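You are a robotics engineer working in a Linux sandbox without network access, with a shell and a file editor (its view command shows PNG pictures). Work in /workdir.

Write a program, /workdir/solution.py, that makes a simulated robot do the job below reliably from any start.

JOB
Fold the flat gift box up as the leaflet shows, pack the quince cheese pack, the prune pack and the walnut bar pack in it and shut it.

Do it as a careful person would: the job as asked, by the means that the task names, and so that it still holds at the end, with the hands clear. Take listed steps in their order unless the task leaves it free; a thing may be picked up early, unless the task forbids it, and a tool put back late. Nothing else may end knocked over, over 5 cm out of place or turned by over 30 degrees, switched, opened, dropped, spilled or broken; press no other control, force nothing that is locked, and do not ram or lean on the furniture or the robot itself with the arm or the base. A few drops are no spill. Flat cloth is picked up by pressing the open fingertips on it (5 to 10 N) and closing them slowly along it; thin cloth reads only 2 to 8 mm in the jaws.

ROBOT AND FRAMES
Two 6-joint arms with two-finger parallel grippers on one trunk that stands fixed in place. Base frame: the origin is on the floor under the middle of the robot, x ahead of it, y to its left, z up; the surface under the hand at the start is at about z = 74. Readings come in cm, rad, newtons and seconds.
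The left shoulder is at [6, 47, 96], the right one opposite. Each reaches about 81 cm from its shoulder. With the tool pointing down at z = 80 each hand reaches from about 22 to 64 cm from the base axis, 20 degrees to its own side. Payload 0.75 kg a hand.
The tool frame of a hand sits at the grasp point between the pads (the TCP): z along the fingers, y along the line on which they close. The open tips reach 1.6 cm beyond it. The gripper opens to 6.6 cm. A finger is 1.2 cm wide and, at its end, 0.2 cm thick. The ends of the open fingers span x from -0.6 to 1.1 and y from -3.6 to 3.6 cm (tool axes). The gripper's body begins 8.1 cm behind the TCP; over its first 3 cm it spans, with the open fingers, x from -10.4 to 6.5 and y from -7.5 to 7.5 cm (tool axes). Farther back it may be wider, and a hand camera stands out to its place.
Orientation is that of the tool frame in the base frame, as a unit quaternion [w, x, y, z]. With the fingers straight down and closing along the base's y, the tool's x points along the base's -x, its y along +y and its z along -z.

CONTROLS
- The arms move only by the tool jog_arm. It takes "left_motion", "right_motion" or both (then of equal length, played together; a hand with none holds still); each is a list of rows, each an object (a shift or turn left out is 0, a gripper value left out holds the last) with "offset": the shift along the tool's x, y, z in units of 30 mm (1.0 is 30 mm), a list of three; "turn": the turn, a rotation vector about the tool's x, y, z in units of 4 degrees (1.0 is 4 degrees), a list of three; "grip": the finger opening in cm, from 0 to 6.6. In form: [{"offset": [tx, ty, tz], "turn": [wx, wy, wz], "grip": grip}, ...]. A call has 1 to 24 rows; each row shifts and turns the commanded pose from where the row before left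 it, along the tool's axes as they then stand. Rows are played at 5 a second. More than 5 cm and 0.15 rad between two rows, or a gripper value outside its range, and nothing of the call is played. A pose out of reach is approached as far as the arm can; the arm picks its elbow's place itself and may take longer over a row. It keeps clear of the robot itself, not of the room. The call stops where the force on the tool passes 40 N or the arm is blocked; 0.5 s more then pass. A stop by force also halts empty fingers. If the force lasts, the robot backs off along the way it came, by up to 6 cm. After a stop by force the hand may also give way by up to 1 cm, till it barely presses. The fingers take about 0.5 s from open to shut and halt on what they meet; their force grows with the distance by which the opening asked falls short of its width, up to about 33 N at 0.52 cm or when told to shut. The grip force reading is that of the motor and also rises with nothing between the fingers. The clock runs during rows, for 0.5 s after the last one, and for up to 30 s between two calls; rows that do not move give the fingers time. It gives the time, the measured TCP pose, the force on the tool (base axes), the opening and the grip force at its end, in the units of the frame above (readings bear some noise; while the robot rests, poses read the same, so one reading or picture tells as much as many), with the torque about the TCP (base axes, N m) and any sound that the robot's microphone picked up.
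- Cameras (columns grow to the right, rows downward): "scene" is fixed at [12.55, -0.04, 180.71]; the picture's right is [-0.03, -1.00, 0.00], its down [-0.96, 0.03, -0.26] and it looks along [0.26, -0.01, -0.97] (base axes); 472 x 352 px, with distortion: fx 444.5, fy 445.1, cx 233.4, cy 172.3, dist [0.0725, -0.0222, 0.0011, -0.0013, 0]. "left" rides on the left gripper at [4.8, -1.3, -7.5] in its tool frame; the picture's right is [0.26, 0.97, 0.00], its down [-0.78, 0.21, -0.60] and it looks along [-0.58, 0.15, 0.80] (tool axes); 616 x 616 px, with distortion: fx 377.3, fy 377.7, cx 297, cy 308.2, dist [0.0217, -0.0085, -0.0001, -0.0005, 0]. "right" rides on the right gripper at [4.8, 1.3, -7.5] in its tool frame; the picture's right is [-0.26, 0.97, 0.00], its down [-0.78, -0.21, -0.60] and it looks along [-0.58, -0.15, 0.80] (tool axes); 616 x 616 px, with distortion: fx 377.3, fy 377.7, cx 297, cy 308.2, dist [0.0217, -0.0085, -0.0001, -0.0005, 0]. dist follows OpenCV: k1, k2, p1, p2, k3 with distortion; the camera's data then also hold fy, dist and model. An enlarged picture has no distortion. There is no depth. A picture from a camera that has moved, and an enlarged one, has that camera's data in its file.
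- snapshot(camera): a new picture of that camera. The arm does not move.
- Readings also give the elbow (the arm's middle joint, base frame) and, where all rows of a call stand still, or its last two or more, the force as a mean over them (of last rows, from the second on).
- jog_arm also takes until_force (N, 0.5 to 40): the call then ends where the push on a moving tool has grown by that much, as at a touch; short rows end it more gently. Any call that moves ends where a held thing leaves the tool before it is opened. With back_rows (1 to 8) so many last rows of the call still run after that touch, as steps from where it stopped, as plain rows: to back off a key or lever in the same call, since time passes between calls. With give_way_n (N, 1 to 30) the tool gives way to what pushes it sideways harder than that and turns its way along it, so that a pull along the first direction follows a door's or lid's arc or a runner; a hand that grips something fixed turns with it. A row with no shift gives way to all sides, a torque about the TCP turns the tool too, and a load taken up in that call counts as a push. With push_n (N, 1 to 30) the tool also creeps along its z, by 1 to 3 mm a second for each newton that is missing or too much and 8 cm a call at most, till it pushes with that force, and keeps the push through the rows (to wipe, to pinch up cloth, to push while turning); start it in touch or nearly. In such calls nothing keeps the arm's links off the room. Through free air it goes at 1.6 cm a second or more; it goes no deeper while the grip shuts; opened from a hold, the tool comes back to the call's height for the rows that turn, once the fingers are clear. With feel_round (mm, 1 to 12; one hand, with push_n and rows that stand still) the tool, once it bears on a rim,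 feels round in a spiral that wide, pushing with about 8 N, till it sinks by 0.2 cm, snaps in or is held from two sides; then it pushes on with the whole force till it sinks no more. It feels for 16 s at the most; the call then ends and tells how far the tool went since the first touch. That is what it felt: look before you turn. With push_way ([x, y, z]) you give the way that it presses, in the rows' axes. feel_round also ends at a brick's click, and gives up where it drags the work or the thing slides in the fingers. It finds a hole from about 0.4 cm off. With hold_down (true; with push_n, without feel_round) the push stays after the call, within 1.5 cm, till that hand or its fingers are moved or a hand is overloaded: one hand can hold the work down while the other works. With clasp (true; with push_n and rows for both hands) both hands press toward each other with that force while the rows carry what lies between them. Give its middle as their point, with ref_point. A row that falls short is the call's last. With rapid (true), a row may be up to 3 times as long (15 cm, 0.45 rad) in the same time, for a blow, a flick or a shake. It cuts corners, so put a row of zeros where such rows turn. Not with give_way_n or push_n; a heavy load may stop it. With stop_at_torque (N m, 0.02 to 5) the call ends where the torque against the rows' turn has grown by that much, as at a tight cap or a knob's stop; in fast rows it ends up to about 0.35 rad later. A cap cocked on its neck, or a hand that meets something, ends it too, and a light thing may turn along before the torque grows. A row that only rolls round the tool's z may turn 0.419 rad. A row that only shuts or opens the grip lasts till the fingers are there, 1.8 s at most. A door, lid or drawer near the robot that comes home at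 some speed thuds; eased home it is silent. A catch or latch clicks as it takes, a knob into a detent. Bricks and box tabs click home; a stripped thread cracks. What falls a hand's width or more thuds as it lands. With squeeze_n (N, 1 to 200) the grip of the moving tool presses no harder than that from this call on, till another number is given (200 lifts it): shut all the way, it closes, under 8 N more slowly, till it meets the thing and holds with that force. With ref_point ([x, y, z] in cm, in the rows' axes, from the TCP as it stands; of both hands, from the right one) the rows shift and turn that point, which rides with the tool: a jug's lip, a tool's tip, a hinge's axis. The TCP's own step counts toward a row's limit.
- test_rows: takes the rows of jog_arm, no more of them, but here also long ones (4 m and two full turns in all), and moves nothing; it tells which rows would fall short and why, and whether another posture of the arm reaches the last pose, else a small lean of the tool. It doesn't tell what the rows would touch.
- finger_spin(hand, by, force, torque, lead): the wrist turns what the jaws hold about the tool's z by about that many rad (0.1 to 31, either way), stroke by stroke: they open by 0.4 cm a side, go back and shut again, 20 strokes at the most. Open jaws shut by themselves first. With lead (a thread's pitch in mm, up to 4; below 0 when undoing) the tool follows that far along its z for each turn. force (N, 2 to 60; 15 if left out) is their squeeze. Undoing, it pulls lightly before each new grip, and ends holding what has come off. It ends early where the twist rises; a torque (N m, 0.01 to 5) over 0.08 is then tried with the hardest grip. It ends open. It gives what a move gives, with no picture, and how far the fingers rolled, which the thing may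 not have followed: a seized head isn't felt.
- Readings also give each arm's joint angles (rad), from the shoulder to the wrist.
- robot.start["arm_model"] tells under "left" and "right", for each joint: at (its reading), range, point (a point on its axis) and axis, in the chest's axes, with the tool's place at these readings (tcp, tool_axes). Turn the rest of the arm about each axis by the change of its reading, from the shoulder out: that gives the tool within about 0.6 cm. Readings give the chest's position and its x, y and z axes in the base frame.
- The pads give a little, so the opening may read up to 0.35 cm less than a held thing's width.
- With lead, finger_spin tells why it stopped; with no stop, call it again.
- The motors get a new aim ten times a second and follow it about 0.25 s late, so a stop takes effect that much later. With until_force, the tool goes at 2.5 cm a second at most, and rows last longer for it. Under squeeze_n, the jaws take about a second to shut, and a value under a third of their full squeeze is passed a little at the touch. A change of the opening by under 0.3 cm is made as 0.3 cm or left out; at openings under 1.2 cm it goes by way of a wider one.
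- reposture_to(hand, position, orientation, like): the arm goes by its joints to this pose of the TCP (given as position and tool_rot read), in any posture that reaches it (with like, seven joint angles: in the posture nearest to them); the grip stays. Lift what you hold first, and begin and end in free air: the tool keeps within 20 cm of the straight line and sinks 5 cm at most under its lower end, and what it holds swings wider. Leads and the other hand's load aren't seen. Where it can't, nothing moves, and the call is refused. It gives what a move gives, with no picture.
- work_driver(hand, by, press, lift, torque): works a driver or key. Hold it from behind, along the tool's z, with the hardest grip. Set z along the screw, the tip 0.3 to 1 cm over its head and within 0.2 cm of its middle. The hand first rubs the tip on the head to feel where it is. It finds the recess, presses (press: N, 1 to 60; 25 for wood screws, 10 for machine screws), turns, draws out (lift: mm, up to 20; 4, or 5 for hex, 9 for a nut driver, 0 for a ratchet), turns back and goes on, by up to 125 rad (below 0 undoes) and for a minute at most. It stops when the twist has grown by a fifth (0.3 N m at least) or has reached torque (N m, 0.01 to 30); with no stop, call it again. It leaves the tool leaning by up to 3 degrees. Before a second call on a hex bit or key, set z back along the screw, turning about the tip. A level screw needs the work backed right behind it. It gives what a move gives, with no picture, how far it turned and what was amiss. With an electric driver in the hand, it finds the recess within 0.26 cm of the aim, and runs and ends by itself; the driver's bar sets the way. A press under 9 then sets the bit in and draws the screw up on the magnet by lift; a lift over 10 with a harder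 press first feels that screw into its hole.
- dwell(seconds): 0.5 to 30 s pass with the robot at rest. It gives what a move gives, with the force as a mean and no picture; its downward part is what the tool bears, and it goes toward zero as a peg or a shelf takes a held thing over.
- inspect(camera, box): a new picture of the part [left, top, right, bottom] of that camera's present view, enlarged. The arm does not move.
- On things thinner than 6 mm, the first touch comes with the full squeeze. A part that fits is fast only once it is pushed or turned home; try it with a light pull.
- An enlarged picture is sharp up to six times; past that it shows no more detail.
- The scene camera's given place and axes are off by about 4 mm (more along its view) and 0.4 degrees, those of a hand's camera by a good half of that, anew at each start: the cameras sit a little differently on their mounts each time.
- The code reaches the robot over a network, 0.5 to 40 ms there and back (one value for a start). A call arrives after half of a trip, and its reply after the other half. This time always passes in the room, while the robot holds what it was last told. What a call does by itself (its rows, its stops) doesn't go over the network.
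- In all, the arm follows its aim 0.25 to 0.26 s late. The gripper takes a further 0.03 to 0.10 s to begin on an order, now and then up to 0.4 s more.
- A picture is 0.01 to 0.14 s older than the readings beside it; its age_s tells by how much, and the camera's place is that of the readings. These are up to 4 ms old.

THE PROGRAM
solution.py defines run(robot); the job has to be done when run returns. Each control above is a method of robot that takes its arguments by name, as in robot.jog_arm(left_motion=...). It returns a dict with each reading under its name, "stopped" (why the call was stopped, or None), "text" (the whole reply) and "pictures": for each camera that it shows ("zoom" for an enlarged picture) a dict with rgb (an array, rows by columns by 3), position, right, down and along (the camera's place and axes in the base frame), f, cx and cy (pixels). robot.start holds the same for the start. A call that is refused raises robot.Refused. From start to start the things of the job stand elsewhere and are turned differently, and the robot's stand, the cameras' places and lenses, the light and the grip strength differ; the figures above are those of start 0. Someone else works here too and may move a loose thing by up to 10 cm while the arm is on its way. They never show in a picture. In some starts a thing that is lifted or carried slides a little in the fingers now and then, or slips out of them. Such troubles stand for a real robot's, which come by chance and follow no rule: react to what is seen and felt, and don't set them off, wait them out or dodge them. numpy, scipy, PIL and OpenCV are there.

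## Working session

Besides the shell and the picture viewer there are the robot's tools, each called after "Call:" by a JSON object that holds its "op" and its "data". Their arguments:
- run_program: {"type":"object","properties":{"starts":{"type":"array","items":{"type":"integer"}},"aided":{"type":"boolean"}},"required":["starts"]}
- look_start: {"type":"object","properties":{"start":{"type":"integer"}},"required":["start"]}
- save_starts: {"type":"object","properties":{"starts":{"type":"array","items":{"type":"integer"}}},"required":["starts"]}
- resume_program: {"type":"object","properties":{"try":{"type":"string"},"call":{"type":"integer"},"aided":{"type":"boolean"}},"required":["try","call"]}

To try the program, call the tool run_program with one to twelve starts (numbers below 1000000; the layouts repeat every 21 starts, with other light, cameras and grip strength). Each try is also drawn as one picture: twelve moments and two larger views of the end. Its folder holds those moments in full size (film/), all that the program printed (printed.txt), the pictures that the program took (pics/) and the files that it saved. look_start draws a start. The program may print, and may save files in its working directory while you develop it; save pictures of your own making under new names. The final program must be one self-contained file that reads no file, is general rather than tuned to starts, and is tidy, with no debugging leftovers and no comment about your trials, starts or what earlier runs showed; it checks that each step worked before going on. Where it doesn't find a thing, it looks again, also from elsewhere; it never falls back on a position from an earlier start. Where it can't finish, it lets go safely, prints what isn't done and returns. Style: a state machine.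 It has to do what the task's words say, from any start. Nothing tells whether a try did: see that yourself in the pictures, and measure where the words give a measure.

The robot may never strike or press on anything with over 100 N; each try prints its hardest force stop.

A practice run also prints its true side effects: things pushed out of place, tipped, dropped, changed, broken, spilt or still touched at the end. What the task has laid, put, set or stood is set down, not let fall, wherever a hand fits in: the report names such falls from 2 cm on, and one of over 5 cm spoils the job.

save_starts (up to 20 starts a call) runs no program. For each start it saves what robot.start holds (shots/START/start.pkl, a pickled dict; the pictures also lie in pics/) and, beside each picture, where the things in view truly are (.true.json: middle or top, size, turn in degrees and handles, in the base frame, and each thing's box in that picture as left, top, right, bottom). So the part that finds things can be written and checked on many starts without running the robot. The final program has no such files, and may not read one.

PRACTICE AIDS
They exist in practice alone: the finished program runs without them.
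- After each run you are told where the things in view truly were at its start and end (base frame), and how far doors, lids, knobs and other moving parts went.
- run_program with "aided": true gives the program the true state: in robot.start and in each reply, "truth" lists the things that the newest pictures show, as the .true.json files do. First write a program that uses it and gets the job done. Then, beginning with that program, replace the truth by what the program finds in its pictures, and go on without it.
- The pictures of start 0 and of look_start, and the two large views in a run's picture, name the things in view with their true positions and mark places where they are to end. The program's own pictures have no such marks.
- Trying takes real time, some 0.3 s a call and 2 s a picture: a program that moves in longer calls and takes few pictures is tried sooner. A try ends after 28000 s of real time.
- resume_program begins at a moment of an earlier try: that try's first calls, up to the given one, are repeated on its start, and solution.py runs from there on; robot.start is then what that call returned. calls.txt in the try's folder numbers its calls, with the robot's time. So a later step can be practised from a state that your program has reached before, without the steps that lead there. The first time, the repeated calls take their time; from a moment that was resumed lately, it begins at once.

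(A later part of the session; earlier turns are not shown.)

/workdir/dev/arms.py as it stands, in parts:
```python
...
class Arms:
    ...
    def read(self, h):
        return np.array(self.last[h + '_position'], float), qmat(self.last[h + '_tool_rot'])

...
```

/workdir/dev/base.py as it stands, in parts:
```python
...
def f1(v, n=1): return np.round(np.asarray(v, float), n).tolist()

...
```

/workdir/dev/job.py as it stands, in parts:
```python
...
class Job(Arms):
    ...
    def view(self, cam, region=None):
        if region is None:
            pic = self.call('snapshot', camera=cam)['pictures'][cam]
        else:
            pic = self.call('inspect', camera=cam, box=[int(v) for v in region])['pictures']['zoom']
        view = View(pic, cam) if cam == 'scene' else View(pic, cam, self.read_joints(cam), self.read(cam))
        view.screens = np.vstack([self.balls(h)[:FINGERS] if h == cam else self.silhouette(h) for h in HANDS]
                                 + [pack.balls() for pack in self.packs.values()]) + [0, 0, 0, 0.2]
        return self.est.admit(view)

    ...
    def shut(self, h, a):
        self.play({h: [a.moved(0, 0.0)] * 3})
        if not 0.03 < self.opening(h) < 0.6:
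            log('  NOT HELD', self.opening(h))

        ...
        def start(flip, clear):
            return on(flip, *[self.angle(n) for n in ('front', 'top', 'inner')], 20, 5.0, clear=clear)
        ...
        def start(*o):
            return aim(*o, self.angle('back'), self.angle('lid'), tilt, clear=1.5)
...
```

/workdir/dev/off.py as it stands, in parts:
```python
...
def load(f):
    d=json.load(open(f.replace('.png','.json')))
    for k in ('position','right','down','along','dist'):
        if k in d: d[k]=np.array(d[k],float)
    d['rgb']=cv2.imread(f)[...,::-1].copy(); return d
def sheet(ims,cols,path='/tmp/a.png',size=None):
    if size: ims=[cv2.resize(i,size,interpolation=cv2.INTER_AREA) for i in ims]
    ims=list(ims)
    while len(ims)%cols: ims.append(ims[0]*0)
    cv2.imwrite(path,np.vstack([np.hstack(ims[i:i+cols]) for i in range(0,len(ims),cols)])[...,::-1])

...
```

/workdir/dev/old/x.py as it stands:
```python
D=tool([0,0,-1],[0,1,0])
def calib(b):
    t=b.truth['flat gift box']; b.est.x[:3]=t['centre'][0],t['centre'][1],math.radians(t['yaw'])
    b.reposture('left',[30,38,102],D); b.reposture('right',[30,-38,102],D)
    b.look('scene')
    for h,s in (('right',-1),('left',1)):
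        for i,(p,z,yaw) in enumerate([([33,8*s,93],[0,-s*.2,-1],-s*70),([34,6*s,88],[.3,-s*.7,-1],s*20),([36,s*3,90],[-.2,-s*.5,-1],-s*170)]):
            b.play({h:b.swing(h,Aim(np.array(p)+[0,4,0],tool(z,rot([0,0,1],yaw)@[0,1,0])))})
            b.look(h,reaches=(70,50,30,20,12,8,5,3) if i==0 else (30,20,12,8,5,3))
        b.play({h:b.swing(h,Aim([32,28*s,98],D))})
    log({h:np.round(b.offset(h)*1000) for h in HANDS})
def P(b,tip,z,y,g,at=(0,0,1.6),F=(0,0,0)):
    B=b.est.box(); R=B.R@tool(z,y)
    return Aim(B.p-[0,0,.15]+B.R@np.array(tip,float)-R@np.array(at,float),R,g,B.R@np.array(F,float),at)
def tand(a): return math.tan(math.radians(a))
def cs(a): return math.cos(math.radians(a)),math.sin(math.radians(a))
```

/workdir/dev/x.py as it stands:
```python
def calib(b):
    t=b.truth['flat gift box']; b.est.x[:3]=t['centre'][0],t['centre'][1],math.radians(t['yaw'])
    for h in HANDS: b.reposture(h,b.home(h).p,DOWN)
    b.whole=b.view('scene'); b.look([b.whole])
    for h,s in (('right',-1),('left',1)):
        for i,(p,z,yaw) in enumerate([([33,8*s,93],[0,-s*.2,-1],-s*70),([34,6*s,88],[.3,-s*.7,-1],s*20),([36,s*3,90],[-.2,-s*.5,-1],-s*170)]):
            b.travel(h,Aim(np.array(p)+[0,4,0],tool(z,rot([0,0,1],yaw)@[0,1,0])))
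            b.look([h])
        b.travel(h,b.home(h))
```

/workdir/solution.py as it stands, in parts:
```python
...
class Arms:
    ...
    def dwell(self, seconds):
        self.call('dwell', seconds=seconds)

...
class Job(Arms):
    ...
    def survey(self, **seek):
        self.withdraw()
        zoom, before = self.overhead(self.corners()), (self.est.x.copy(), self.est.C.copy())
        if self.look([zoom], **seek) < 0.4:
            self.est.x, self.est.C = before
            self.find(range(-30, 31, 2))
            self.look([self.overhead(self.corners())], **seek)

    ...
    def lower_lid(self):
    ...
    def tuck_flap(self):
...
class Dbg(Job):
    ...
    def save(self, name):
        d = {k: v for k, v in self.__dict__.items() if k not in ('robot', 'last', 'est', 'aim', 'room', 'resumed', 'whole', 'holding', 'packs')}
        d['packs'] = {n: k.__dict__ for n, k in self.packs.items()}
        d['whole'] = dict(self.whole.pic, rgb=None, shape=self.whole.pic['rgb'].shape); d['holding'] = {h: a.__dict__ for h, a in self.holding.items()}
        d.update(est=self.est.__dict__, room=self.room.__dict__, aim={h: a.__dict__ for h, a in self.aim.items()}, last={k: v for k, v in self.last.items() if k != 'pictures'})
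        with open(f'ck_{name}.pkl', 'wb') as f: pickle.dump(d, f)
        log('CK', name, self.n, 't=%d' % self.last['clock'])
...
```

```bash
cd /workdir/dev; sed -n 401,800p job.py
```

```text
        self.show('low', h)
        self.play({h: [squeeze(flip, g) for g in (2.8, 2.2, 1.7, 1.3) for _ in range(2)]})
        self.clicks = 0
        for n, f in ((200, 0), (7, 8), (2, 12)):
            self.play({h: [squeeze(flip, 1.0, 0.9).moved(0, 0.0, -f * UP)] * 4}, squeeze_n=n)
            self.show(f'squeeze {n} {f} {self.fine()}', h)
        self.go({h: [squeeze(flip, 1.0).moved(0, 3.0)] * 2 + [squeeze(flip, 1.0, 7.5).moved(0, 3.0)]}, squeeze_n=200)
        self.est.loosen(0.3, 1)
        self.est.expect(2, front=90, far=89, near=89, far_fe=90, near_fe=90, top=80, inner=100)

    def seat_tabs(self, h='right'):
        """Presses on the double wall's top, over both tabs."""
        def aim(flip, lean, height, force=0.0):
            return self.place([0, -8.45, height], leaning(-Y, lean), flip * X, 6.6, force=-force * UP)
        _, (flip, lean), _ = self.choose(h, [(f, a) for a in (0, 5) for f in (1, -1)], lambda f, a: [aim(f, a, 5.4)])
        self.travel(h, aim(flip, lean, 8.5))
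        self.look([h])
        self.go({h: [aim(flip, lean, 6.2)]})
        self.settle(h)
        self.go({h: [aim(flip, lean, 5.5, 4)]})
        self.go({h: [aim(flip, lean, 5.5, 10)]})
        self.dwell(2)
        self.show('seat ' + self.fine(), h)
        self.go({h: [aim(flip, lean, 5.6), aim(flip, lean, 9)]})
        self.est.expect(2, top=88, inner=91)
        self.survey()

    def clamp(self, carry, h='right'):
        """Takes the box by its double wall; gives the aims that `carry` makes of the grasp."""
        def grasp(slant, flip):
            c, n = polar(slant)
            return self.pinch('front', {}, (0, -10.8, 0.33), (n, c), flip, 4.5)
        if h in self.holding and self.holding[h].grip == 0:
            return carry(self.holding[h])
        self.let_go(h)
        _, option, _ = self.choose(h, [(a, f) for a in (10, 25, 0, -15) for f in (1, -1)], lambda *o: [grasp(*o)] + carry(grasp(*o))[3::4])
        if option is None:
            raise Setback('the box is out of reach')
        self.travel(h, self.backed(grasp(*option), 6.5))
        self.look([h])
        self.go({h: [grasp(*option)]}, step=1.5)
        self.settle(h)
        self.play({h: [grasp(*option).moved(0, 0.0, -2 * UP)] * 3})
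        self.show('clamp', h)
        self.holding[h] = self.aim[h]
        if not 0.5 < self.opening(h) < 1.3:
            raise Setback('the double wall is not between the fingers')
        return carry(self.aim[h])

    def tipped(self, a, tilts):
        """The aims of a hand that holds the box and tips it about its front edge."""
        box, aims = self.est.box(), []
        pivot = box.p + box.R @ [0, -9.31, -CARD / 2]
        for tilt in tilts:
            turn = rot(box.R @ X, tilt)
            aims.append(Aim(pivot + turn @ (a.p - pivot), turn @ a.R, a.grip, a.force))
            aims[-1].folds = {'tilt': tilt}
        return aims

    def slid(self, a, place, n=21):
        """The aims of a hand that takes the box along to a place."""
        box, aims = self.est.box(), []
        for t in np.linspace(0, 1, n):
            turn = Rz((place[2] - box.yaw) * t)
            aims.append(Aim(box.p + turn @ (a.p - box.p) + t * np.array([*(place[:2] - box.p[:2]), 0]), turn @ a.R, a.grip, a.force))
            aims[-1].folds = None
        return aims

    def carry_box(self, *place):
        self.withdraw()
        self.go({'right': self.clamp(lambda a: self.slid(a, place))})
        self.holding['right'] = self.aim['right']
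        self.est.x[PLACE] = place
        self.est.loosen(0.7, 2)
        self.survey()

    def guide(self, name, point, slants, stages, rest, h='left', tilt=0):
        """Pinches a part of the lid and leads it through stages of the folds' angles, holds it at the last, and lets it go at rest."""
        def aim(slant, flip, angles, grip=0.0):
            c, n = polar(slant)
            return self.pinch(name, angles, point, (n, -c), flip, grip)
        def path(slant, flip, marks, n):
            ends = list(itertools.accumulate([{**self.est.box().ang, 'tilt': tilt}] + marks, lambda a, b: {**a, **b}))
            return [aim(slant, flip, {k: a[k] + (b[k] - a[k]) * t for k in a}) for a, b in zip(ends, ends[1:]) for t in np.linspace(0, 1, n + 1)[1:]]
        def way(slant, flip):
            return [self.backed(aim(slant, flip, {'tilt': tilt}, 5.0), 6)] + path(slant, flip, stages + [rest], 3)
        (slant, flip), _ = self.arrange((35, 0), h, [(a, f) for a in slants for f in (1, -1)], way)
        g = OTHER[h]
        if tilt or g not in self.holding:
            tipping = self.clamp(lambda a: self.tipped(a, np.linspace(0, tilt, 13)))
        if tilt:
            self.play({g: tipping})
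            self.est.tilt = tilt
            self.est.expect(3, back=self.angle('back'))
            self.show('tipped', g)
        self.travel(h, self.backed(aim(slant, flip, {}, 5.5), 6))
        self.look([h])
        self.go({h: [aim(slant, flip, {}, 5.5)]}, step=1.5)
        self.shut(h, self.aim[h])
        self.show('shut', h)
        aims = path(slant, flip, stages + [rest], 12)
        if tilt:
            self.play({h: aims[:12], g: tipping[-2::-1]})
            self.est.tilt, aims = 0.0, aims[12:]
            self.show('level', 'both')
        self.go({h: aims[:-12]}, turn=7)
        self.show(name, h)
        self.dwell(6)
        loose = aims[-1].moved(0, 4.0)
        self.go({h: aims[-12:] + [loose, loose, self.backed(loose, 7)]}, turn=7)
        self.est.loosen(0.3, 1)
        self.est.expect(5, **{'back': self.angle('back'), 'lid': self.angle('lid'), **rest})
        self.look([h])

    def raise_back(self):
        self.guide('flap', (0, 33.3), (15, 0, 30), [{'tilt': 0, 'back': 33}, {'back': 90, 'lid': 5}], {'back': 36, 'lid': -1}, tilt=20)

    def fold_wing(self, name, top=115):
        s = 1 if name == 'far_wing' else -1
        self.guide(name, (s * 11.0, 27.2), (-20 * s, -35 * s, -10 * s), [{name: top}], {name: 0.58 * top})

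    def crease_wing(self, name, h='left'):
        """One fingertip holds the lid down and the other lays a wing over it, so that the wing springs back to upright only."""
        s = 1 if name == 'far_wing' else -1
        def aim(lean, flip, back, grip=6.6, inset=3.6, height=0.0, force=0.0):
            Rp, tp = panel_frames({'back': back})['lid']
            point = Rp @ [s * (8.25 - inset), 23, CARD / 2 + 0.6 * polar(abs(lean))[1] + height] + tp + UP * CARD / 2
            a = self.place(point, -UP + s * X * tand(20) - Y * tand(lean), flip * s * X, grip, (0, -flip * grip / 2, TIP), -force * UP)
            a.folds = {'back': back}
            return a
        def way(*o):
            return [aim(*o, self.angle('back'), inset=2.8, height=7), aim(*o, self.angle('back'), inset=2.2, height=0.6), aim(*o, 0), aim(*o, 0, 2.1)]
        option, _ = self.arrange((35, 0), h, [(a, f) for a in (5, 15, -5) for f in (1, -1)], way)
        self.travel(h, way(*option)[0])
        self.look([h])
        back = self.angle('back')
        self.go({h: [aim(*option, back, inset=2.3, height=2.5), way(*option)[1], aim(*option, 0.8 * back), aim(*option, 0, height=0.8)]}, step=1.5)
        self.settle(h)
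        self.go({h: [aim(*option, 0, force=7)]})
        self.show('lid down', h)
        self.play({h: [aim(*option, 0, g, force=8) for g in np.linspace(6.6, 2.1, 11)]})
        self.show('over', h)
        self.dwell(10)
        self.play({h: [aim(*option, 0, g, force=6) for g in np.linspace(2.1, 6.6, 6)]})
        self.go({h: [aim(*option, 0), aim(*option, 12, inset=3.2, height=6)]})
        self.est.loosen(0.3, 1)
        self.est.expect(5, back=6, **{name: 92})
        self.look([h])

    def fold_flap(self, top=120):
        self.guide('flap', (0, 33.3), (15, 30, 0), [{'back': 20, 'flap': 60}, {'back': 10, 'flap': top}], {'back': 20, 'flap': 0.58 * top})

    def drag(self, x, y, yaw):
        """Slides the box under pressing fingertips to another place; it takes both hands to turn it."""
        box = self.est.box()
        def carried(a, t):
            turn = Rz((yaw - box.yaw) * t)
            p = box.p + turn @ (a.p - box.p) + t * np.array([x - box.p[0], y - box.p[1], 0])
            return Aim(p, turn @ a.R, a.grip, a.force)
        def handiest(h, spots):
            best = 0.0, None
            for press in self.presses(h, spots):
                room, filled = swept(h, [press], self.room, box)
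                if filled is not None and best[0] < 1:
                    shanks = np.delete(filled[:FINGERS], [0, FINGERS // 2], 0)
                    room = min(room, box_gap(shanks, box) + 0.6, swept(h, [carried(press, t) for t in (0.5, 1)], self.room)[0])
                    best = max(best, (room, press), key=lambda b: b[0])
            return best[1]
        lid_flat = abs(self.angle('back')) + abs(self.angle('lid')) < 8
        presses = {'right': handiest('right', [(0, -3), (-3, -3)]), 'left': handiest('left', [(0, 22), (-3, 22)]) if lid_flat else None}
        if None in presses.values():
            yaw = box.yaw
            presses = next(({h: a} for h in HANDS if (a := handiest(h, [(0, 0), (-3, 3 * SIDE[h])]))), None)
            if presses is None:
                raise Setback('neither hand can slide the box')
        for h, press in presses.items():
            self.hold(h, press, 5)
        ways = {h: [carried(self.aim[h], t) for t in np.linspace(0, 1, 21)] for h in presses}
        self.play(ways)
        self.play({h: [way[-1].moved(-self.miss(h) * [1, 1, 0], force=way[-1].force)] for h, way in ways.items()})
        self.show('dragged', 'both')
        self.aim.update({h: way[-1] for h, way in ways.items()})
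        self.est.x[PLACE] = x, y, yaw
        self.est.loosen(1, 3)
        self.survey()

    def stand_lid(self, h='left', tilt=8):
        """Pushes the lid up from behind, so that it comes to rest nearly upright."""
        def aim(swing, flip, back, lid, tipped=0, **kw):
            pitch = np.interp(back + lid, [20, 128], [28, 55])
            z = rot(UP, swing) @ [0, -polar(pitch)[0], -polar(pitch)[1]]
            folds = {'back': back, 'lid': lid, 'tilt': tipped}
            a = self.against('lid', folds, (0, 29.6), z, flip * np.cross(z, UP), 0.0, 0, 0.0, **kw)
            a.folds = folds
            return a
        def start(*o):
            return aim(*o, self.angle('back'), self.angle('lid'), tilt, clear=1.5)
        def way(*o):
            return [start(*o).moved(self.est.box().R @ [0, 5, 1]), start(*o), aim(*o, 55, 0), aim(*o, 90, 38)]
        option, _ = self.arrange((35, 0), h, [(a, f) for a in (0, 15, 30) for f in (-1, 1)], way)
        tipping = self.clamp(lambda a: self.tipped(a, np.linspace(0, tilt, 6)))
        self.play({OTHER[h]: tipping})
        self.est.tilt = tilt
        self.travel(h, way(*option)[0])
        self.go({h: [start(*option), aim(*option, self.angle('back'), 0, tilt)]})
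        self.show('under', h)
        self.play({OTHER[h]: tipping[::-1]})
        self.est.tilt = 0.0
        rise = [aim(*option, a, 0, push=0.5) for a in np.linspace(self.angle('back') + 2 * tilt, 90, 14)]
        self.go({h: rise + [aim(*option, 90, a, push=0.7) for a in np.linspace(0, 38, 7)]}, turn=7)
        self.show('stood', h)
        self.dwell(8)
        self.go({h: [aim(*option, 90 - 48 * t, 38 - 22 * t) for t in np.linspace(0, 1, 10)] + [aim(*option, 42, 16, clear=5)]}, turn=7)
        self.est.expect(4, back=42, lid=16)
        self.survey()

    # ---- packing

    def floor(self, place):
        box = self.est.box()
        within = place is not None and (np.abs((np.r_[place, 0] - box.p) @ box.R)[:2] < 8.6).all()
        return TABLE + CARD * within

    def sight(self, name, view, near=None, within=13.0):
        def allowed(P):
            close = True if near is None else np.linalg.norm(P[:, :2] - near.p[:2], axis=1) < within + 4
            return (P[:, 0] > self.room.near_edge - 2) & (P[:, 0] < 68) & (np.abs(P[:, 1]) < 60) & close
        pack, share = find_pack(view, name, self.floor, allowed)
        self.seen_pack(name, view, pack, share)
        if share > 0.7:
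            self.packs[name] = pack
        return pack, share

    def locate(self, name):
        """Finds a pack in the scene picture, with both hands out of the way."""
        self.withdraw()
        self.whole = self.view('scene')
        pack, _ = self.sight(name, self.whole)
        if pack is not None and self.sight(name, self.overhead(pack.corners(3)), pack, 4)[1] > 0.7:
            return self.packs[name]
        raise Setback(f'the {name} pack is not in sight')

    def grasp(self, pack, lean, flip, grip, lift=0.0):
        along = Rz(pack.yaw) @ X
        R = tool(leaning(along, lean), flip * np.cross(UP, along))
        middle = pack.p + UP * (pack.size[2] - 0.9 + 0.4 * abs(polar(lean)[1]) + lift)
        return Aim(middle - R[:, 2] * 0.8, R, grip)

    def transfer(self, pack, goal, lean, flip, turns):
        """The aims that carry a pack to its goal, no higher than other packs and the box demand."""
        box, aims = self.est.box(), []
        turn = (goal.yaw - pack.yaw + math.pi / 2) % math.pi - math.pi / 2 + turns * math.pi
        for t in np.linspace(0, 1, 2 + int(max(np.linalg.norm(goal.p - pack.p) / 2, abs(turn) / 0.13))):
            there = Pack(pack.name, *(pack.p + t * (goal.p - pack.p))[:2], pack.yaw + t * turn, TABLE, pack.size)
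            free = np.linalg.norm(np.maximum(np.abs((there.p - box.p) @ box.R)[:2] - 9.3, 0)) - 5
            aims.append(self.grasp(there, lean, flip, 0.0, np.clip(9.5 - free, 3.6, 7.6) if self.angle('far') > 45 else 3.6))
        return aims, Pack(pack.name, *goal.p[:2], pack.yaw + turn, goal.p[2], pack.size)

    def move_pack(self, name, goal_of, h='right'):
        pack = self.packs[name]
        def way(lean, flip, turns):
            aims, goal = self.transfer(pack, goal_of(), lean, flip, turns)
            return [self.grasp(pack, lean, flip, 6.6, 9), self.grasp(pack, lean, flip, 6.6)] + aims[::3] + [aims[-1], self.grasp(goal, lean, flip, 6.0)]
        options = [(a * s, f, n) for a in (0, 12, 24, 35) for n in (0, 1, -1) for s in (1, -1)[:1 + (a > 0)] for f in (1, -1)]
        room, option, _ = self.choose(h, options, way, enough=1.5, least=0.0)
        log('   pack', name, room, option)
        if option is None:
            raise Setback(f'the {name} pack is out of reach')
        lean, flip, turns = option
        wide = min(6.6, pack.size[1] + (2.0 if pack.p[2] == TABLE else 1.3))
        for _ in range(3):
            hover = self.grasp(pack, lean, flip, wide, 9)
            self.travel(h, hover.moved(hover.R[:, 0] * 2))
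            seen, share = self.sight(name, self.view(h), pack)
            if share <= 0.7:
                raise Setback(f'the {name} pack is not where it was')
            seen.yaw = pack.yaw + (seen.yaw - pack.yaw + math.pi / 2) % math.pi - math.pi / 2
            pack, shift = seen, np.linalg.norm(seen.p - pack.p)
            if shift < 2:
                break
        self.go({h: [self.grasp(pack, lean, flip, wide, 3)]})
        self.settle(h, 0.25)
        self.go({h: [self.grasp(pack, lean, flip, wide)]}, step=1.5)
        self.play({h: [self.grasp(pack, lean, flip, 0.0)] * 6}, squeeze_n=15)
        self.show('grasp', h)
        if abs(self.opening(h) - pack.size[1] + 0.1) > 0.45:
            raise Setback(f'the {name} pack is not between the fingers')
        self.carrying = True
        del self.packs[name]
        aims, goal = self.transfer(pack, goal_of(), *option)
        self.go({h: aims}, turn=8)
        if goal.p[2] > TABLE:
            self.packs[name] = Pack(name, *goal.p[:2], goal.yaw, TABLE + 7.6)
            self.look([h])
            aims, goal = self.transfer(goal, goal_of(), lean, flip, 0)
        self.go({h: [aims[-1], self.grasp(goal, lean, flip, 0.0, 3)]})
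        self.settle(h, 0.25)
        self.go({h: [self.grasp(goal, lean, flip, 0.0, 0.5), self.grasp(goal, lean, flip, 0.0).moved(0, force=-2 * UP)]}, step=1)
        self.show('down', h)
        self.carrying, self.packs[name] = False, goal
        loose = self.grasp(goal, lean, flip, pack.size[1] + 0.9)
        self.play({h: [loose] * 3}, squeeze_n=200)
        self.go({h: [loose.moved(UP * 8)]})

    def berth(self, name):
        x, y, turn = {'quince': (3.3, 3.5, 90), 'prune': (-3.4, 2.9, 90), 'walnut': (2.8, -4.0, 0)}[name]
        box = self.est.box()
        return Pack(name, *(box.p + box.R @ [x, y, 0])[:2], box.yaw + math.radians(turn), TABLE + CARD)

    def pack(self, name):
        self.locate(name)
        self.move_pack(name, lambda: self.berth(name))
        self.survey()
        self.locate(name)

    # ---- shutting

    def tuck(self, flip, lid, flap, force=0.0):
        """One fingertip on the flap and the other on the lid, astride the crease between them."""
        frames = panel_frames({'back': 89, 'lid': lid, 'flap': flap})
        (Rl, _), (Rf, tf) = frames['lid'], frames['flap']
        z, y = np.array([0, polar(55)[0], -polar(55)[1]]), np.array([0, polar(55)[1], polar(55)[0]])
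        reach = (3.0 * y @ -Rl[:, 2] + CARD / 2 * (Rf[:, 2] @ Rl[:, 2] - 1)) / (Rf[:, 1] @ Rl[:, 2])
        point = Rf @ [0, 31.3 + reach, -CARD / 2] + tf + 3.0 * y + UP * CARD / 2
        a = self.place(point, z, flip * y, 3.0, (0, flip * 1.5, TIP), force * z)
        a.folds = {'back': 89, 'lid': lid, 'flap': flap}
        return a

    def lid_press(self, flip, lid, pitch, grip, force=0.0):
        """The rear fingertip on the lid, near its front edge."""
        Rl, tl = panel_frames({'back': 89, 'lid': lid})['lid']
        z, y = np.array([0, polar(pitch)[0], -polar(pitch)[1]]), np.array([0, polar(pitch)[1], polar(pitch)[0]])
        return self.place(Rl @ [0, 28.9, -CARD / 2] + tl + UP * CARD / 2, z, flip * y, grip, (0, flip * grip / 2, TIP), -force * UP)

    def block(self, flip, push=0.0, clear=0.0):
        """Both fingertips behind the back wall."""
        return self.against('back', {'back': 90}, (0, 13.0), leaning(Y, 30), flip * X, 6.6, 0, 0.0, push, clear)

    def lower_lid(self):
        def aim(flip, back, lid, **kw):
            a = self.against('lid', {'back': back, 'lid': lid}, (0, np.interp(lid, [38, 68], [27, 23.5])), leaning(Y, np.interp(back + lid, [50, 158], [50, 25])), flip * X, 4.0, 0, 0.0, **kw)
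            a.folds = {'back': back, 'lid': lid}
            return a
        def rest():
            return self.angle('back'), self.angle('lid')
        (flip,), _ = self.arrange((35, 0), 'left', [(1,), (-1,)], lambda f: [aim(f, *rest(), clear=5), aim(f, *rest()), aim(f, 90, 38), aim(f, 90, 68)])
        self.travel('left', aim(flip, *rest(), clear=5))
        self.look(['left'])
        self.settle('left', 0.3)
        self.go({'left': [aim(flip, *np.array(rest()) * (1 - t) + t * np.array([90, 30]), push=0.5) for t in np.linspace(0, 1, 14)]}, turn=7)
        self.show('upright', 'left')
        self.go({'left': [aim(flip, 90, a, push=1.0) for a in np.linspace(30, 68, 16)]})
        self.settle('left', 0.3)
        self.show('lower', 'left')
        self.est.loosen(0.5, 1.5)
        self.est.expect(3, back=88, lid=68)

    def tuck_flap(self):
        _, (flip,), _ = self.choose('right', [(1,), (-1,)], lambda f: [self.tuck(f, 68, 66), self.tuck(f, 84, 95), self.lid_press(f, 91, 85, 5.0)])
        self.travel('right', self.backed(self.tuck(flip, self.angle('lid'), self.angle('flap')), 6))
        self.look(['right'])
        lid, flap = self.angle('lid'), self.angle('flap')
        self.go({'right': [self.backed(self.tuck(flip, lid, flap), 0.3)]}, step=1.5)
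        self.settle('right')
        self.show('astride', 'both')
        side = 1 if self.aim['left'].R[:, 1] @ self.est.box().R[:, 0] > 0 else -1
        self.go({'left': [self.aim['left'].moved(UP * 2), self.block(side, clear=2).moved(UP * 5), self.block(side, clear=1.2)]})
        self.settle('left')
        self.go({'left': [self.block(side, clear=0.2)]})
        self.show('behind', 'both')
        steps = np.linspace(0, 1, 10)
        self.go({'right': [self.tuck(flip, lid + (71 - lid) * t, flap + (104 - flap) * t, 2 * t) for t in steps]})
        self.settle('right')
        self.show('tucked', 'both')
        self.go({'right': [self.tuck(flip, 71 + 8 * t, 104 - 2 * t, 2) for t in steps[::2]]})
        self.show('entering', 'both')
        self.go({'right': [self.tuck(flip, 79 + 5 * t, 102 - 8 * t, 2) for t in steps[::2]]})
        self.show('lowered', 'both')
        self.play({'right': [self.lid_press(flip, 84 + 2 * t, 55 + 30 * t, 3.0 + 0.4 * round(5 * t), 2) for t in steps]})
        self.show('pivoted', 'both')
        self.go({'right': [self.lid_press(flip, 91, 85, 5.0, 6)]}, step=0.5)
        self.show('pressed', 'both')
        self.dwell(10)
        self.go({'right': [self.lid_press(flip, 90, 85, 5.0), self.lid_press(flip, 90, 85, 5.0).moved(UP * 6)],
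                 'left': [self.block(side, clear=1.5), self.block(side, clear=2.0).moved(UP * 6)]})
        self.show('off', 'both')
        self.est.loosen(0.3, 1)
        self.est.expect(2, back=89, lid=90, flap=86, far_wing=90, near_wing=90)
        self.survey()
```

```bash
cd /workdir/dev; cat > e1.py <<'E'
CHEAT=True
def run(robot):
    b = Dbg(robot); b.room.least_y=-4.0
    b.lower_lid(); b.save('lowered')
    b.tuck_flap(); b.save('shut')
    b.dwell(30); b.dwell(30); b.survey()
E
./mk x.py e1.py 40 packed; ls ../runs | tail -5; grep -n "def crease_wing" -A42 ../runs/040_start5/solution.py; cat l; cat v; cat tt; cat off.py
```

```text
resume 040_start5 call 422
037_start5
038_start5
039_start5
040_start5
041_start5
1274:    def crease_wing(self, name, top=156, h='left'):
1275-        """Lays a wing over onto the lid, so that it springs back no farther than upright."""
1276-        outward = self.est.box().R @ X * -PANELS[name][2][1]
1277-        def way(*o):
1278-            aims = [self.side_push(name, *o, a) for a in (60, 90, top)]
1279-            return [aims[0].moved(outward + UP * 5)] + aims
1280-        flat = self.est.x.copy()
1281-        self.est.expect(2, back=0, lid=0)
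1282-        options = [(place, lean, flip) for lean in (15, 25, 5) for place in (24, 26, 22) for flip in (1, -1)]
1283-        option, press = self.arrange((35, 0), h, options, way, lambda *_: [(0, 16), (0, 15), (-2, 15)])
1284-        self.est.x[ANGLES] = flat[ANGLES]
1285-        if OTHER[h] not in self.holding:
1286-            self.hold(OTHER[h], press, 13)
1287-        self.est.expect(2, back=0, lid=0)
1288-        self.travel(h, way(*option)[0])
1289-        self.look([h])
1290-        def push(angle, **kw):
1291-            return self.side_push(name, *option, angle, **kw)
1292-        a = min(self.angle(name), 85)
1293-        self.go({h: [push(a).moved(outward), push(a)] + [push(b, push=min(2.5, (b - a) / 20)) for b in np.linspace(a, top, 20)]})
1294-        self.show('over', h)
1295-        self.dwell(10)
1296-        self.go({h: [push(b) for b in np.linspace(top, 80, 10)] + [push(80).moved(UP * 5)]})
1297-        self.est.loosen(0.3, 1)
1298-        self.est.expect(5, **{name: 0.595 * top})
1299-        self.look([h])
1300-
1301-    def fold_flap(self, top=120):
1302-        self.guide('flap', (0, 33.3), (15, 30, 0), [{'back': 20, 'flap': 60}, {'back': 10, 'flap': top}], {'back': 20, 'flap': 0.58 * top})
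1303-
1304-    def drag(self, x, y, yaw):
1305-        """Slides the box under pressing fingertips to another place; it takes both hands to turn it."""
1306-        box = self.est.box()
1307-        def carried(a, t):
1308-            turn = Rz((yaw - box.yaw) * t)
1309-            p = box.p + turn @ (a.p - box.p) + t * np.array([x - box.p[0], y - box.p[1], 0])
1310-            return Aim(p, turn @ a.R, a.grip, a.force)
1311-        def handiest(h, spots):
1312-            best = 0.0, None
1313-            for press in self.presses(h, spots):
1314-                room, filled = swept(h, [press], self.room, box)
1315-                if filled is not None and best[0] < 1:
1316-                    shanks = np.delete(filled[:FINGERS], [0, FINGERS // 2], 0)
cat $(ls -d /workdir/runs/* | tail -1)/log.txt
#!/usr/bin/env python3
import sys,glob,os
exec(open('/workdir/dev/off.py').read())
a=sys.argv[1:]; run=None; W=460
while a and a[0][0] in 'rw':
    if a[0][0]=='r': run=int(a[0][1:])
    else: W=int(a[0][1:])
    a=a[1:]
ns=picns(run)
if a: ns=[n for x in a for n in ns if int(x.split('-')[0])<=n<=int(x.split('-')[-1])]
ims=[]
for n in ns:
    p=picn(n,run); im=p['rgb']; s=W/max(im.shape[:2]); ims.append((cv2.resize(im,None,fx=s,fy=s,interpolation=cv2.INTER_AREA),f'{n} {p["cam"]}'))
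Hh=max(i.shape[0] for i,_ in ims); out=[]
for im,n in ims:
    o=np.zeros((Hh,W,3),np.uint8); o[:im.shape[0],:min(W,im.shape[1])]=im[:,:W]; cv2.putText(o,n,(4,16),0,.55,(255,255,0),2); out.append(o)
sheet(out,min(len(out),max(1,1900//W)))
print(rundir(run),ns)
#!/usr/bin/env python3
import sys
exec(open('/workdir/dev/off.py').read())
a=sys.argv[1:]; run=int(a[0][1:]) if a and a[0][0]=='r' else None
rng=[x for x in a if x[0]!='r']; lo,hi=map(int,rng[0].split('-')) if rng else (0,9999)
old={}
for t in trace(run):
    r=t[2]; T={SHORT[x['name'].replace('flat gift box ','')]:round(x['now']) for x in r.get('truth') or [] if 'now' in x}
    ch={k:v for k,v in T.items() if old.get(k,0)!=v}; old.update(T)
    if lo<=t[0]<=hi: print(t[0],t[4][:4],round(r['clock']),' '.join(f'{k}={v}' for k,v in ch.items()),end=' | ')
import sys,json,pickle,glob
sys.path.insert(0,'/workdir/dev')
for _f in ('base','kin','model','see','plan','arms','job'): exec(open(f'/workdir/dev/{_f}.py').read())
def load(f):
    d=json.load(open(f.replace('.png','.json')))
    for k in ('position','right','down','along','dist'):
        if k in d: d[k]=np.array(d[k],float)
    d['rgb']=cv2.imread(f)[...,::-1].copy(); return d
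def sheet(ims,cols,path='/tmp/a.png',size=None):
    if size: ims=[cv2.resize(i,size,interpolation=cv2.INTER_AREA) for i in ims]
    ims=list(ims)
    while len(ims)%cols: ims.append(ims[0]*0)
    cv2.imwrite(path,np.vstack([np.hstack(ims[i:i+cols]) for i in range(0,len(ims),cols)])[...,::-1])

def rundir(n=None):
    if isinstance(n,str): return '/workdir/runs/'+n
    return sorted(glob.glob('/workdir/runs/*'))[-1] if n is None else glob.glob('/workdir/runs/%03d*'%n)[0]
def trace(n=None):
    out=[]
    with open(rundir(n)+'/trace.pkl','rb') as f:
        while True:
            try:
                t=pickle.load(f)
                if out and 'left_position' not in t[2]: t[2].update({k:v for k,v in out[-1][2].items() if k not in t[2]})
                out.append(t)
            except EOFError: return out

def picn(n,run=None):
    d=pickle.load(open(rundir(run)+f'/pic{n}.pkl','rb')); d['rgb']=cv2.imdecode(d['rgb'],-1); return d
def picns(run=None): return sorted(int(f.split('pic')[-1][:-4]) for f in glob.glob(rundir(run)+'/pic*.pkl'))

def draw(box,w):
    im=w.pic['rgb'].copy(); k,L,u,n,backed=visible_rim(box,w)
    for p,b in zip(u,backed): cv2.circle(im,tuple(np.round(p).astype(int)),1,(0,255,255) if b else (255,0,0),-1)
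    if hasattr(w,'match'):
        k,t,r,wt,bk=w.match
        for p in t[(wt>0)&(np.abs(r)<1.5)]: cv2.circle(im,tuple(np.round(p).astype(int)),1,(0,255,0),-1)
    return im
def truebox(r,box=None):
    T={x['name'].replace('flat gift box ',''):x for x in r['truth']}
    if 'flat gift box' not in T: return box
    c=T['flat gift box']['centre']; b=Box(c[0],c[1],math.radians(T['flat gift box']['yaw']))
    for k,x in T.items():
        if 'now' in x: b.ang[SHORT[k]]=x['now']
    return b

def mkview(n,T,run=None):
    p=picn(n,run); h=p['cam'].split('_')[0]; r=T[n][2]
    if h=='scene': return View(p,h)
    tl=(np.array(r[h+'_position']),qmat(r[h+'_tool_rot'])); q=ik(h,*tl,joints(r,h))
    return View(p,h,q,tl)

exec(open('/workdir/dev/dbg.py').read())
def offjob(run,name):
    global RESUME
    f=sorted(glob.glob(f'/workdir/runs/{run:03d}*/ck_{name}.pkl'))[-1]; RESUME=(name,base64.b64encode(open(f,'rb').read()))
    class R: start=pickle.loads(open(f,'rb').read())['last']
    import os; os.chdir('/tmp')
    return Dbg(R)
def why(h,aims,room,box):
    q=None
    for a in aims:
        q=ik(h,a.p,a.R,q)
        if q is None: print('  no ik'); continue
        B=arm_balls(h,q,6.6 if a.grip is None else a.grip)
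        lo,hi=np.array([-99,-99,PLATE_Z[0]]),np.array([PLATE_EDGE,99,PLATE_Z[1]])
        pl=np.linalg.norm(np.maximum(np.maximum(lo-B[:,:3],B[:,:3]-hi),0),axis=1)-B[:,3]
        print('  ease %.1f plate %.1f(ball %d) leaflet %.1f box %.1f'%(ease(h,q),pl.min()+.7,pl.argmin(),room.leaflet_gap(B)-.3,box_gap(B[FINGERS:],box)+.5),f1(q,2),f1(a.p))
```

Call:
{"op": "resume_program", "data": {"try": "040_start5", "call": 422, "aided": true}}

```text
start 5: the program ran to its end; ended at 1093 s after 31 calls; force stops 0; side effects: none; picture: runs/042_start5/film.png
truly, at the start (base frame, cm): flat gift box middle [33.8, 5.1, 74.1], turned -8.0 degrees; quince cheese pack middle [29.9, -26.1, 75.1], turned -164.0 degrees; flat gift box inside top [33.8, 5.3, 74.3], turned -8.0 degrees; prune pack middle [32.3, -41.4, 75.1], turned -73.0 degrees; walnut bar pack middle [42.2, -21.0, 75.0], turned 80.0 degrees; flat gift box front wall middle [32.1, -6.5, 74.1], turned to -0.0 degrees (shut 90.0, open 0.0); flat gift box wall top middle [31.7, -9.3, 74.1], turned to -0.0 degrees (shut 90.0, open 0.0); flat gift box left front ear middle [21.0, -4.9, 74.1], turned to -0.0 degrees (shut 90.0, open 0.0); flat gift box left side middle [22.6, 6.7, 74.1], turned to 0.0 degrees (shut 90.0, open 0.0); flat gift box inner wall middle [31.3, -12.1, 74.1], turned to 0.0 degrees (shut 90.0, open 0.0); flat gift box right front ear middle [43.2, -8.1, 74.1], turned to -0.0 degrees (shut 90.0, open 0.0); flat gift box right side middle [44.9, 3.6, 74.1], turned to 0.0 degrees (shut 90.0, open 0.0); flat gift box back wall middle [35.4, 16.8, 74.1], turned to -0.0 degrees (shut 90.0, open 0.0); flat gift box left back ear middle [24.3, 18.3, 74.1], turned to 0.0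 degrees (shut 90.0, open 0.0); flat gift box right back ear middle [46.5, 15.1, 74.1], turned to 0.0 degrees (shut 90.0, open 0.0); flat gift box lid middle [37.0, 27.9, 74.1], turned to 0.0 degrees (shut 90.0, open 0.0)
truly, at the end (base frame, cm): flat gift box middle [37.5, -1.7, 74.1], turned 0.0 degrees; flat gift box wall top middle [37.6, -10.6, 79.3], turned to 84.3 degrees (shut 90.0, open 0.0); flat gift box front wall middle [37.6, -10.9, 76.7], turned to 89.5 degrees (shut 90.0, open 0.0); flat gift box inner wall middle [37.6, -10.2, 76.8], turned to 94.9 degrees (shut 90.0, open 0.0); flat gift box lid flap middle [37.6, -9.8, 77.1], turned to 87.5 degrees (shut 90.0, open 0.0); flat gift box back wall middle [37.5, 7.5, 76.7], turned to 87.9 degrees (shut 90.0, open 0.0); flat gift box left back ear middle [31.7, 7.0, 76.7], turned to 89.9 degrees (shut 90.0, open 0.0); flat gift box lid middle [37.5, -1.1, 79.2], turned to 92.3 degrees (shut 90.0, open 0.0); flat gift box left lid wing middle [29.3, -1.4, 77.2], turned to 89.0 degrees (shut 90.0, open 0.0); flat gift box left side middle [28.9, -1.8, 76.7], turned to 89.3 degrees (shut 90.0, open 0.0); flat gift box right lid wing middle [45.8, -1.3, 77.2], turned to 87.9 degrees (shut 90.0, open 0.0); flat gift box right side middle [46.2, -1.7, 76.7], turned to 89.3 degrees (shut 90.0, open 0.0)
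truly, parts that move: flat gift box front wall turns from 90 (shut) to 0 (open) degrees: -0 at the start, -0 to 89.9 on the way, 89.5 at the end; flat gift box wall top turns from 90 (shut) to 0 (open) degrees: -0 at the start, -0 to 85.5 on the way, 84.3 at the end; flat gift box left front ear turns from 90 (shut) to 0 (open) degrees: -0 at the start, -0 to 89.6 on the way, 89.6 at the end; flat gift box left side turns from 90 (shut) to 0 (open) degrees: 0 at the start, 0 to 89.3 on the way, 89.3 at the end; flat gift box inner wall turns from 90 (shut) to 0 (open) degrees: 0 at the start, 0 to 95.4 on the way, 94.9 at the end; flat gift box right front ear turns from 90 (shut) to 0 (open) degrees: -0 at the start, -0 to -0 on the way, -0 at the end; flat gift box right side turns from 90 (shut) to 0 (open) degrees: 0 at the start, 0 to 89.3 on the way, 89.3 at the end; flat gift box back wall turns from 90 (shut) to 0 (open) degrees: -0 at the start, -0 to 90.5 on the way, 87.9 at the end
```

```bash
cd /workdir/dev; ./l; cp ../runs/042_start5/film.png /tmp/a.png
```

```text
   choose left 5.1 (1,) 
[424] look l* 0.50 89 d=[-0.3,-0.3,0.0]   
[426] upright l:[0.1,3.0,17.3] e=[0.1,-0.1,0.8] F=[-7,9,1] g=3.96 back=90 near_be=90 lid=27 far_be=90 
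[429] lower l:[-0.0,0.6,8.9] e=[-0.0,-0.1,0.0] F=[-2,0,3] g=4.0 lid=67 far_wing=87 box=37.5,-1.9,0
CK lowered 429 t=992
[431] look r* 0.55 76 d=[-0.2,-0.5,0.0] WRONG {far_be: 85/90, near_be: 85/90} lid=68 
[434] astride l:[-0.0,0.8,8.8] e=[0.0,0.1,-0.1] F=[-3,3,5] g=3.96 r:[-0.1,-6.0,12.2] e=[-0.1,0.1,0.2] F=[0,2,3] g=3.0  
[438] behind l:[-0.2,10.1,4.0] e=[-0.2,0.1,0.0] F=[-6,6,4] g=6.59 r:[-0.1,-6.1,12.1] e=[-0.1,0.1,0.1] F=[0,1,3] g=3.0 lid=67 
[441] tucked l:[-0.1,10.0,4.0] e=[-0.1,0.0,-0.0] F=[-5,5,3] g=6.59 r:[0.1,-4.8,10.4] e=[0.1,-0.1,-0.0] F=[-6,-9,1] g=3.03 back=86 near_be=89 lid=75 flap=99 far_be=89 box=37.6,-1.8,0
[442] entering l:[-0.1,10.0,4.0] e=[-0.1,0.0,-0.0] F=[-5,6,3] g=6.59 r:[0.1,-5.1,9.0] e=[0.1,0.0,0.3] F=[0,-1,6] g=3.03 near_wing=89 lid=80 flap=100 far_wing=88 
[443] lowered l:[-0.1,10.0,4.0] e=[-0.1,-0.0,-0.0] F=[-4,5,3] g=6.59 r:[0.1,-5.3,7.7] e=[0.1,0.1,0.3] F=[1,0,5] g=3.03 back=87 lid=84 flap=97 box=37.6,-1.7,0
[444] pivoted l:[-0.1,10.0,3.9] e=[-0.1,-0.0,-0.0] F=[-3,4,3] g=6.59 r:[0.0,-5.2,7.3] e=[0.0,0.2,0.7] F=[-6,-9,1] g=5.03 lid=85 flap=91 
[445] pressed l:[-0.1,10.0,3.9] e=[-0.1,-0.0,-0.0] F=[-3,4,3] g=6.59 r:[-0.1,-5.4,5.4] e=[-0.1,-0.0,0.0] F=[2,1,4] g=5.03 back=88 near_be=90 lid=92 flap=88 far_be=90 box=37.5,-1.7,0
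[447] off l:[0.1,11.9,10.1] e=[0.1,0.1,0.2] F=[0,0,-6] g=6.59 r:[0.1,-5.1,12.6] e=[0.1,0.3,1.0] F=[1,2,-4] g=5.03  
[450] look s* 0.52 246 d=[-0.3,-0.5,0.2] WRONG {lid: 88/92}  
CK shut 450 t=1031
[453] look s* 0.54 242 d=[-0.3,-0.6,0.2]   
```

View /workdir/runs/042_start5/film.png

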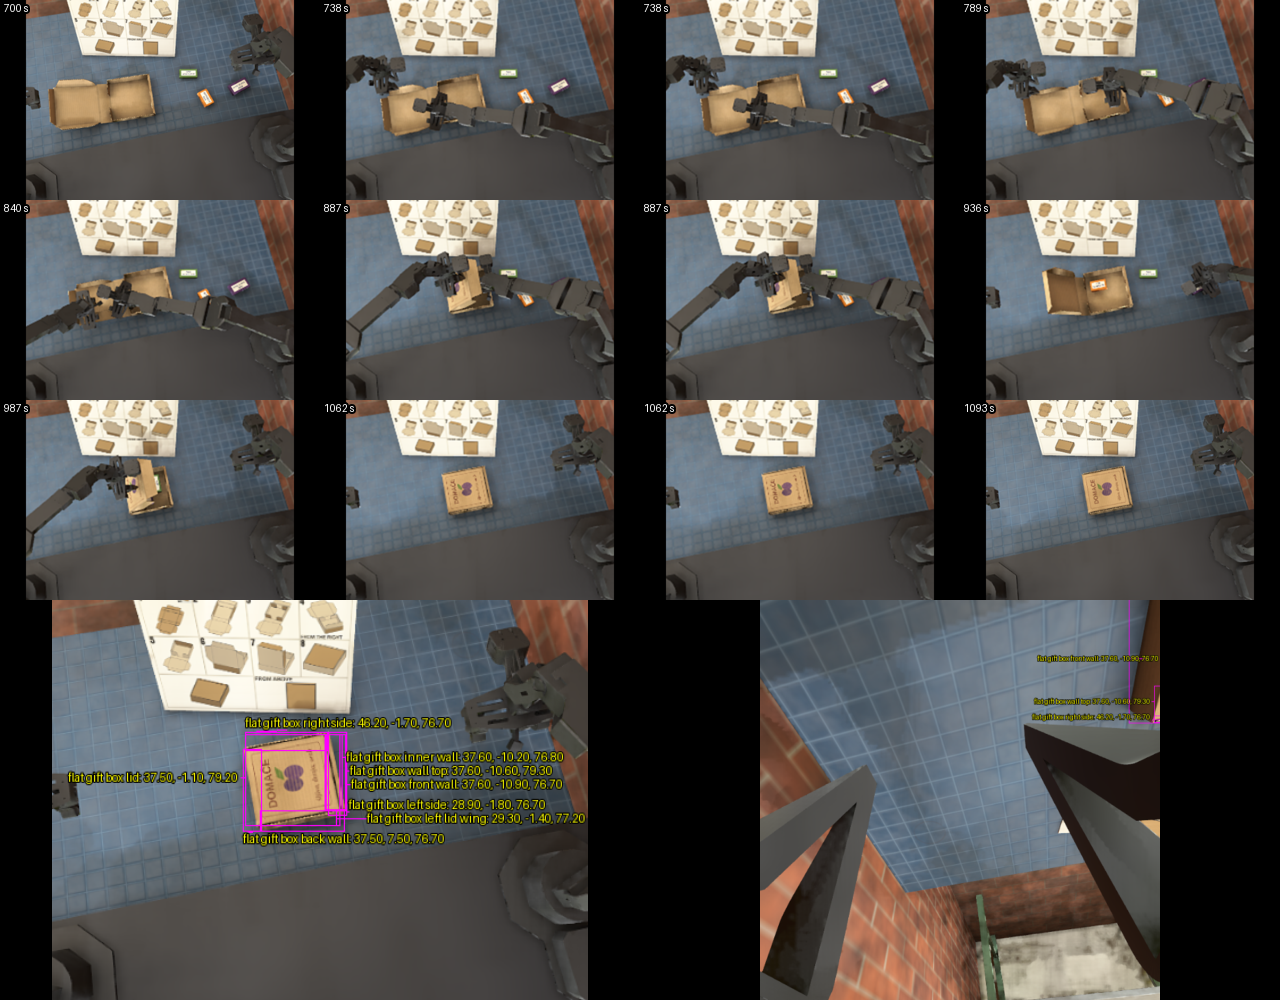

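```bash
cd /workdir/dev
cat > /tmp/s.py <<'E'
exec(open('/workdir/dev/off.py').read())
ims=[]
for i in range(21):
    s=pickle.load(open(f'/workdir/shots/{i}/start.pkl','rb')); p=s['pictures']['scene']
    print(i,f1(p['position'],0),f1(p['along'],2),p['rgb'].shape[:2],round(p['f']),'L',f1(s['left_position'],0),'R',f1(s['right_position'],0))
    im=cv2.resize(p['rgb'],(380,284),interpolation=cv2.INTER_AREA); cv2.putText(im,str(i),(4,20),0,.7,(255,255,0),2); ims.append(im)
sheet(ims,5)
E
python3 /tmp/s.py; ls /workdir/shots | wc -l
```

```text
0 [13.0, -0.0, 181.0] [0.26, -0.01, -0.97] (352, 472) 444 L [34.0, 9.0, 103.0] R [47.0, -35.0, 99.0]
1 [8.0, 14.0, 180.0] [0.27, -0.13, -0.96] (352, 472) 447 L [34.0, 11.0, 104.0] R [41.0, -27.0, 103.0]
2 [2.0, -25.0, 179.0] [0.27, 0.11, -0.96] (352, 472) 350 L [29.0, -3.0, 98.0] R [30.0, -44.0, 106.0]
3 [24.0, 20.0, 175.0] [0.16, -0.16, -0.97] (352, 472) 467 L [35.0, 6.0, 99.0] R [35.0, -23.0, 107.0]
4 [5.0, -15.0, 183.0] [0.2, 0.13, -0.97] (352, 472) 296 L [34.0, 8.0, 100.0] R [32.0, -14.0, 103.0]
5 [10.0, -2.0, 181.0] [0.22, -0.04, -0.97] (352, 472) 439 L [29.0, -2.0, 97.0] R [30.0, -38.0, 101.0]
6 [20.0, 23.0, 177.0] [0.21, -0.21, -0.96] (352, 472) 399 L [34.0, 8.0, 103.0] R [38.0, -31.0, 97.0]
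7 [17.0, -29.0, 174.0] [0.14, 0.29, -0.95] (352, 472) 332 L [34.0, 8.0, 102.0] R [47.0, -35.0, 98.0]
8 [22.0, 3.0, 187.0] [0.15, -0.07, -0.99] (352, 472) 391 L [34.0, 9.0, 99.0] R [36.0, -22.0, 97.0]
9 [23.0, 15.0, 179.0] [0.16, -0.17, -0.97] (352, 472) 410 L [34.0, 9.0, 103.0] R [36.0, -26.0, 104.0]
10 [9.0, -14.0, 177.0] [0.22, 0.06, -0.97] (352, 472) 354 L [29.0, 1.0, 104.0] R [33.0, -35.0, 100.0]
11 [14.0, 9.0, 186.0] [0.24, -0.06, -0.97] (352, 472) 410 L [35.0, 5.0, 101.0] R [41.0, -35.0, 98.0]
12 [17.0, 38.0, 177.0] [0.13, -0.35, -0.93] (352, 472) 300 L [29.0, 2.0, 106.0] R [33.0, -26.0, 104.0]
13 [4.0, -1.0, 178.0] [0.27, 0.1, -0.96] (352, 472) 313 L [28.0, 9.0, 107.0] R [39.0, -14.0, 97.0]
14 [10.0, -12.0, 184.0] [0.23, 0.13, -0.96] (352, 472) 355 L [35.0, 6.0, 102.0] R [34.0, -24.0, 105.0]
15 [7.0, -15.0, 177.0] [0.26, 0.11, -0.96] (352, 472) 347 L [34.0, 10.0, 102.0] R [47.0, -35.0, 100.0]
16 [10.0, 82.0, 147.0] [0.33, -0.68, -0.65] (352, 472) 351 L [38.0, 17.0, 97.0] R [32.0, -15.0, 107.0]
17 [-1.0, -15.0, 214.0] [0.25, 0.11, -0.96] (352, 472) 473 L [28.0, 8.0, 105.0] R [37.0, -19.0, 100.0]
18 [23.0, 71.0, 150.0] [0.17, -0.67, -0.73] (352, 472) 315 L [29.0, 5.0, 106.0] R [38.0, -29.0, 104.0]
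19 [10.0, 104.0, 157.0] [0.24, -0.78, -0.58] (352, 472) 473 L [35.0, 4.0, 103.0] R [39.0, -33.0, 99.0]
20 [6.0, -14.0, 181.0] [0.32, 0.04, -0.95] (352, 472) 440 L [35.0, 4.0, 99.0] R [41.0, -33.0, 103.0]
21
```

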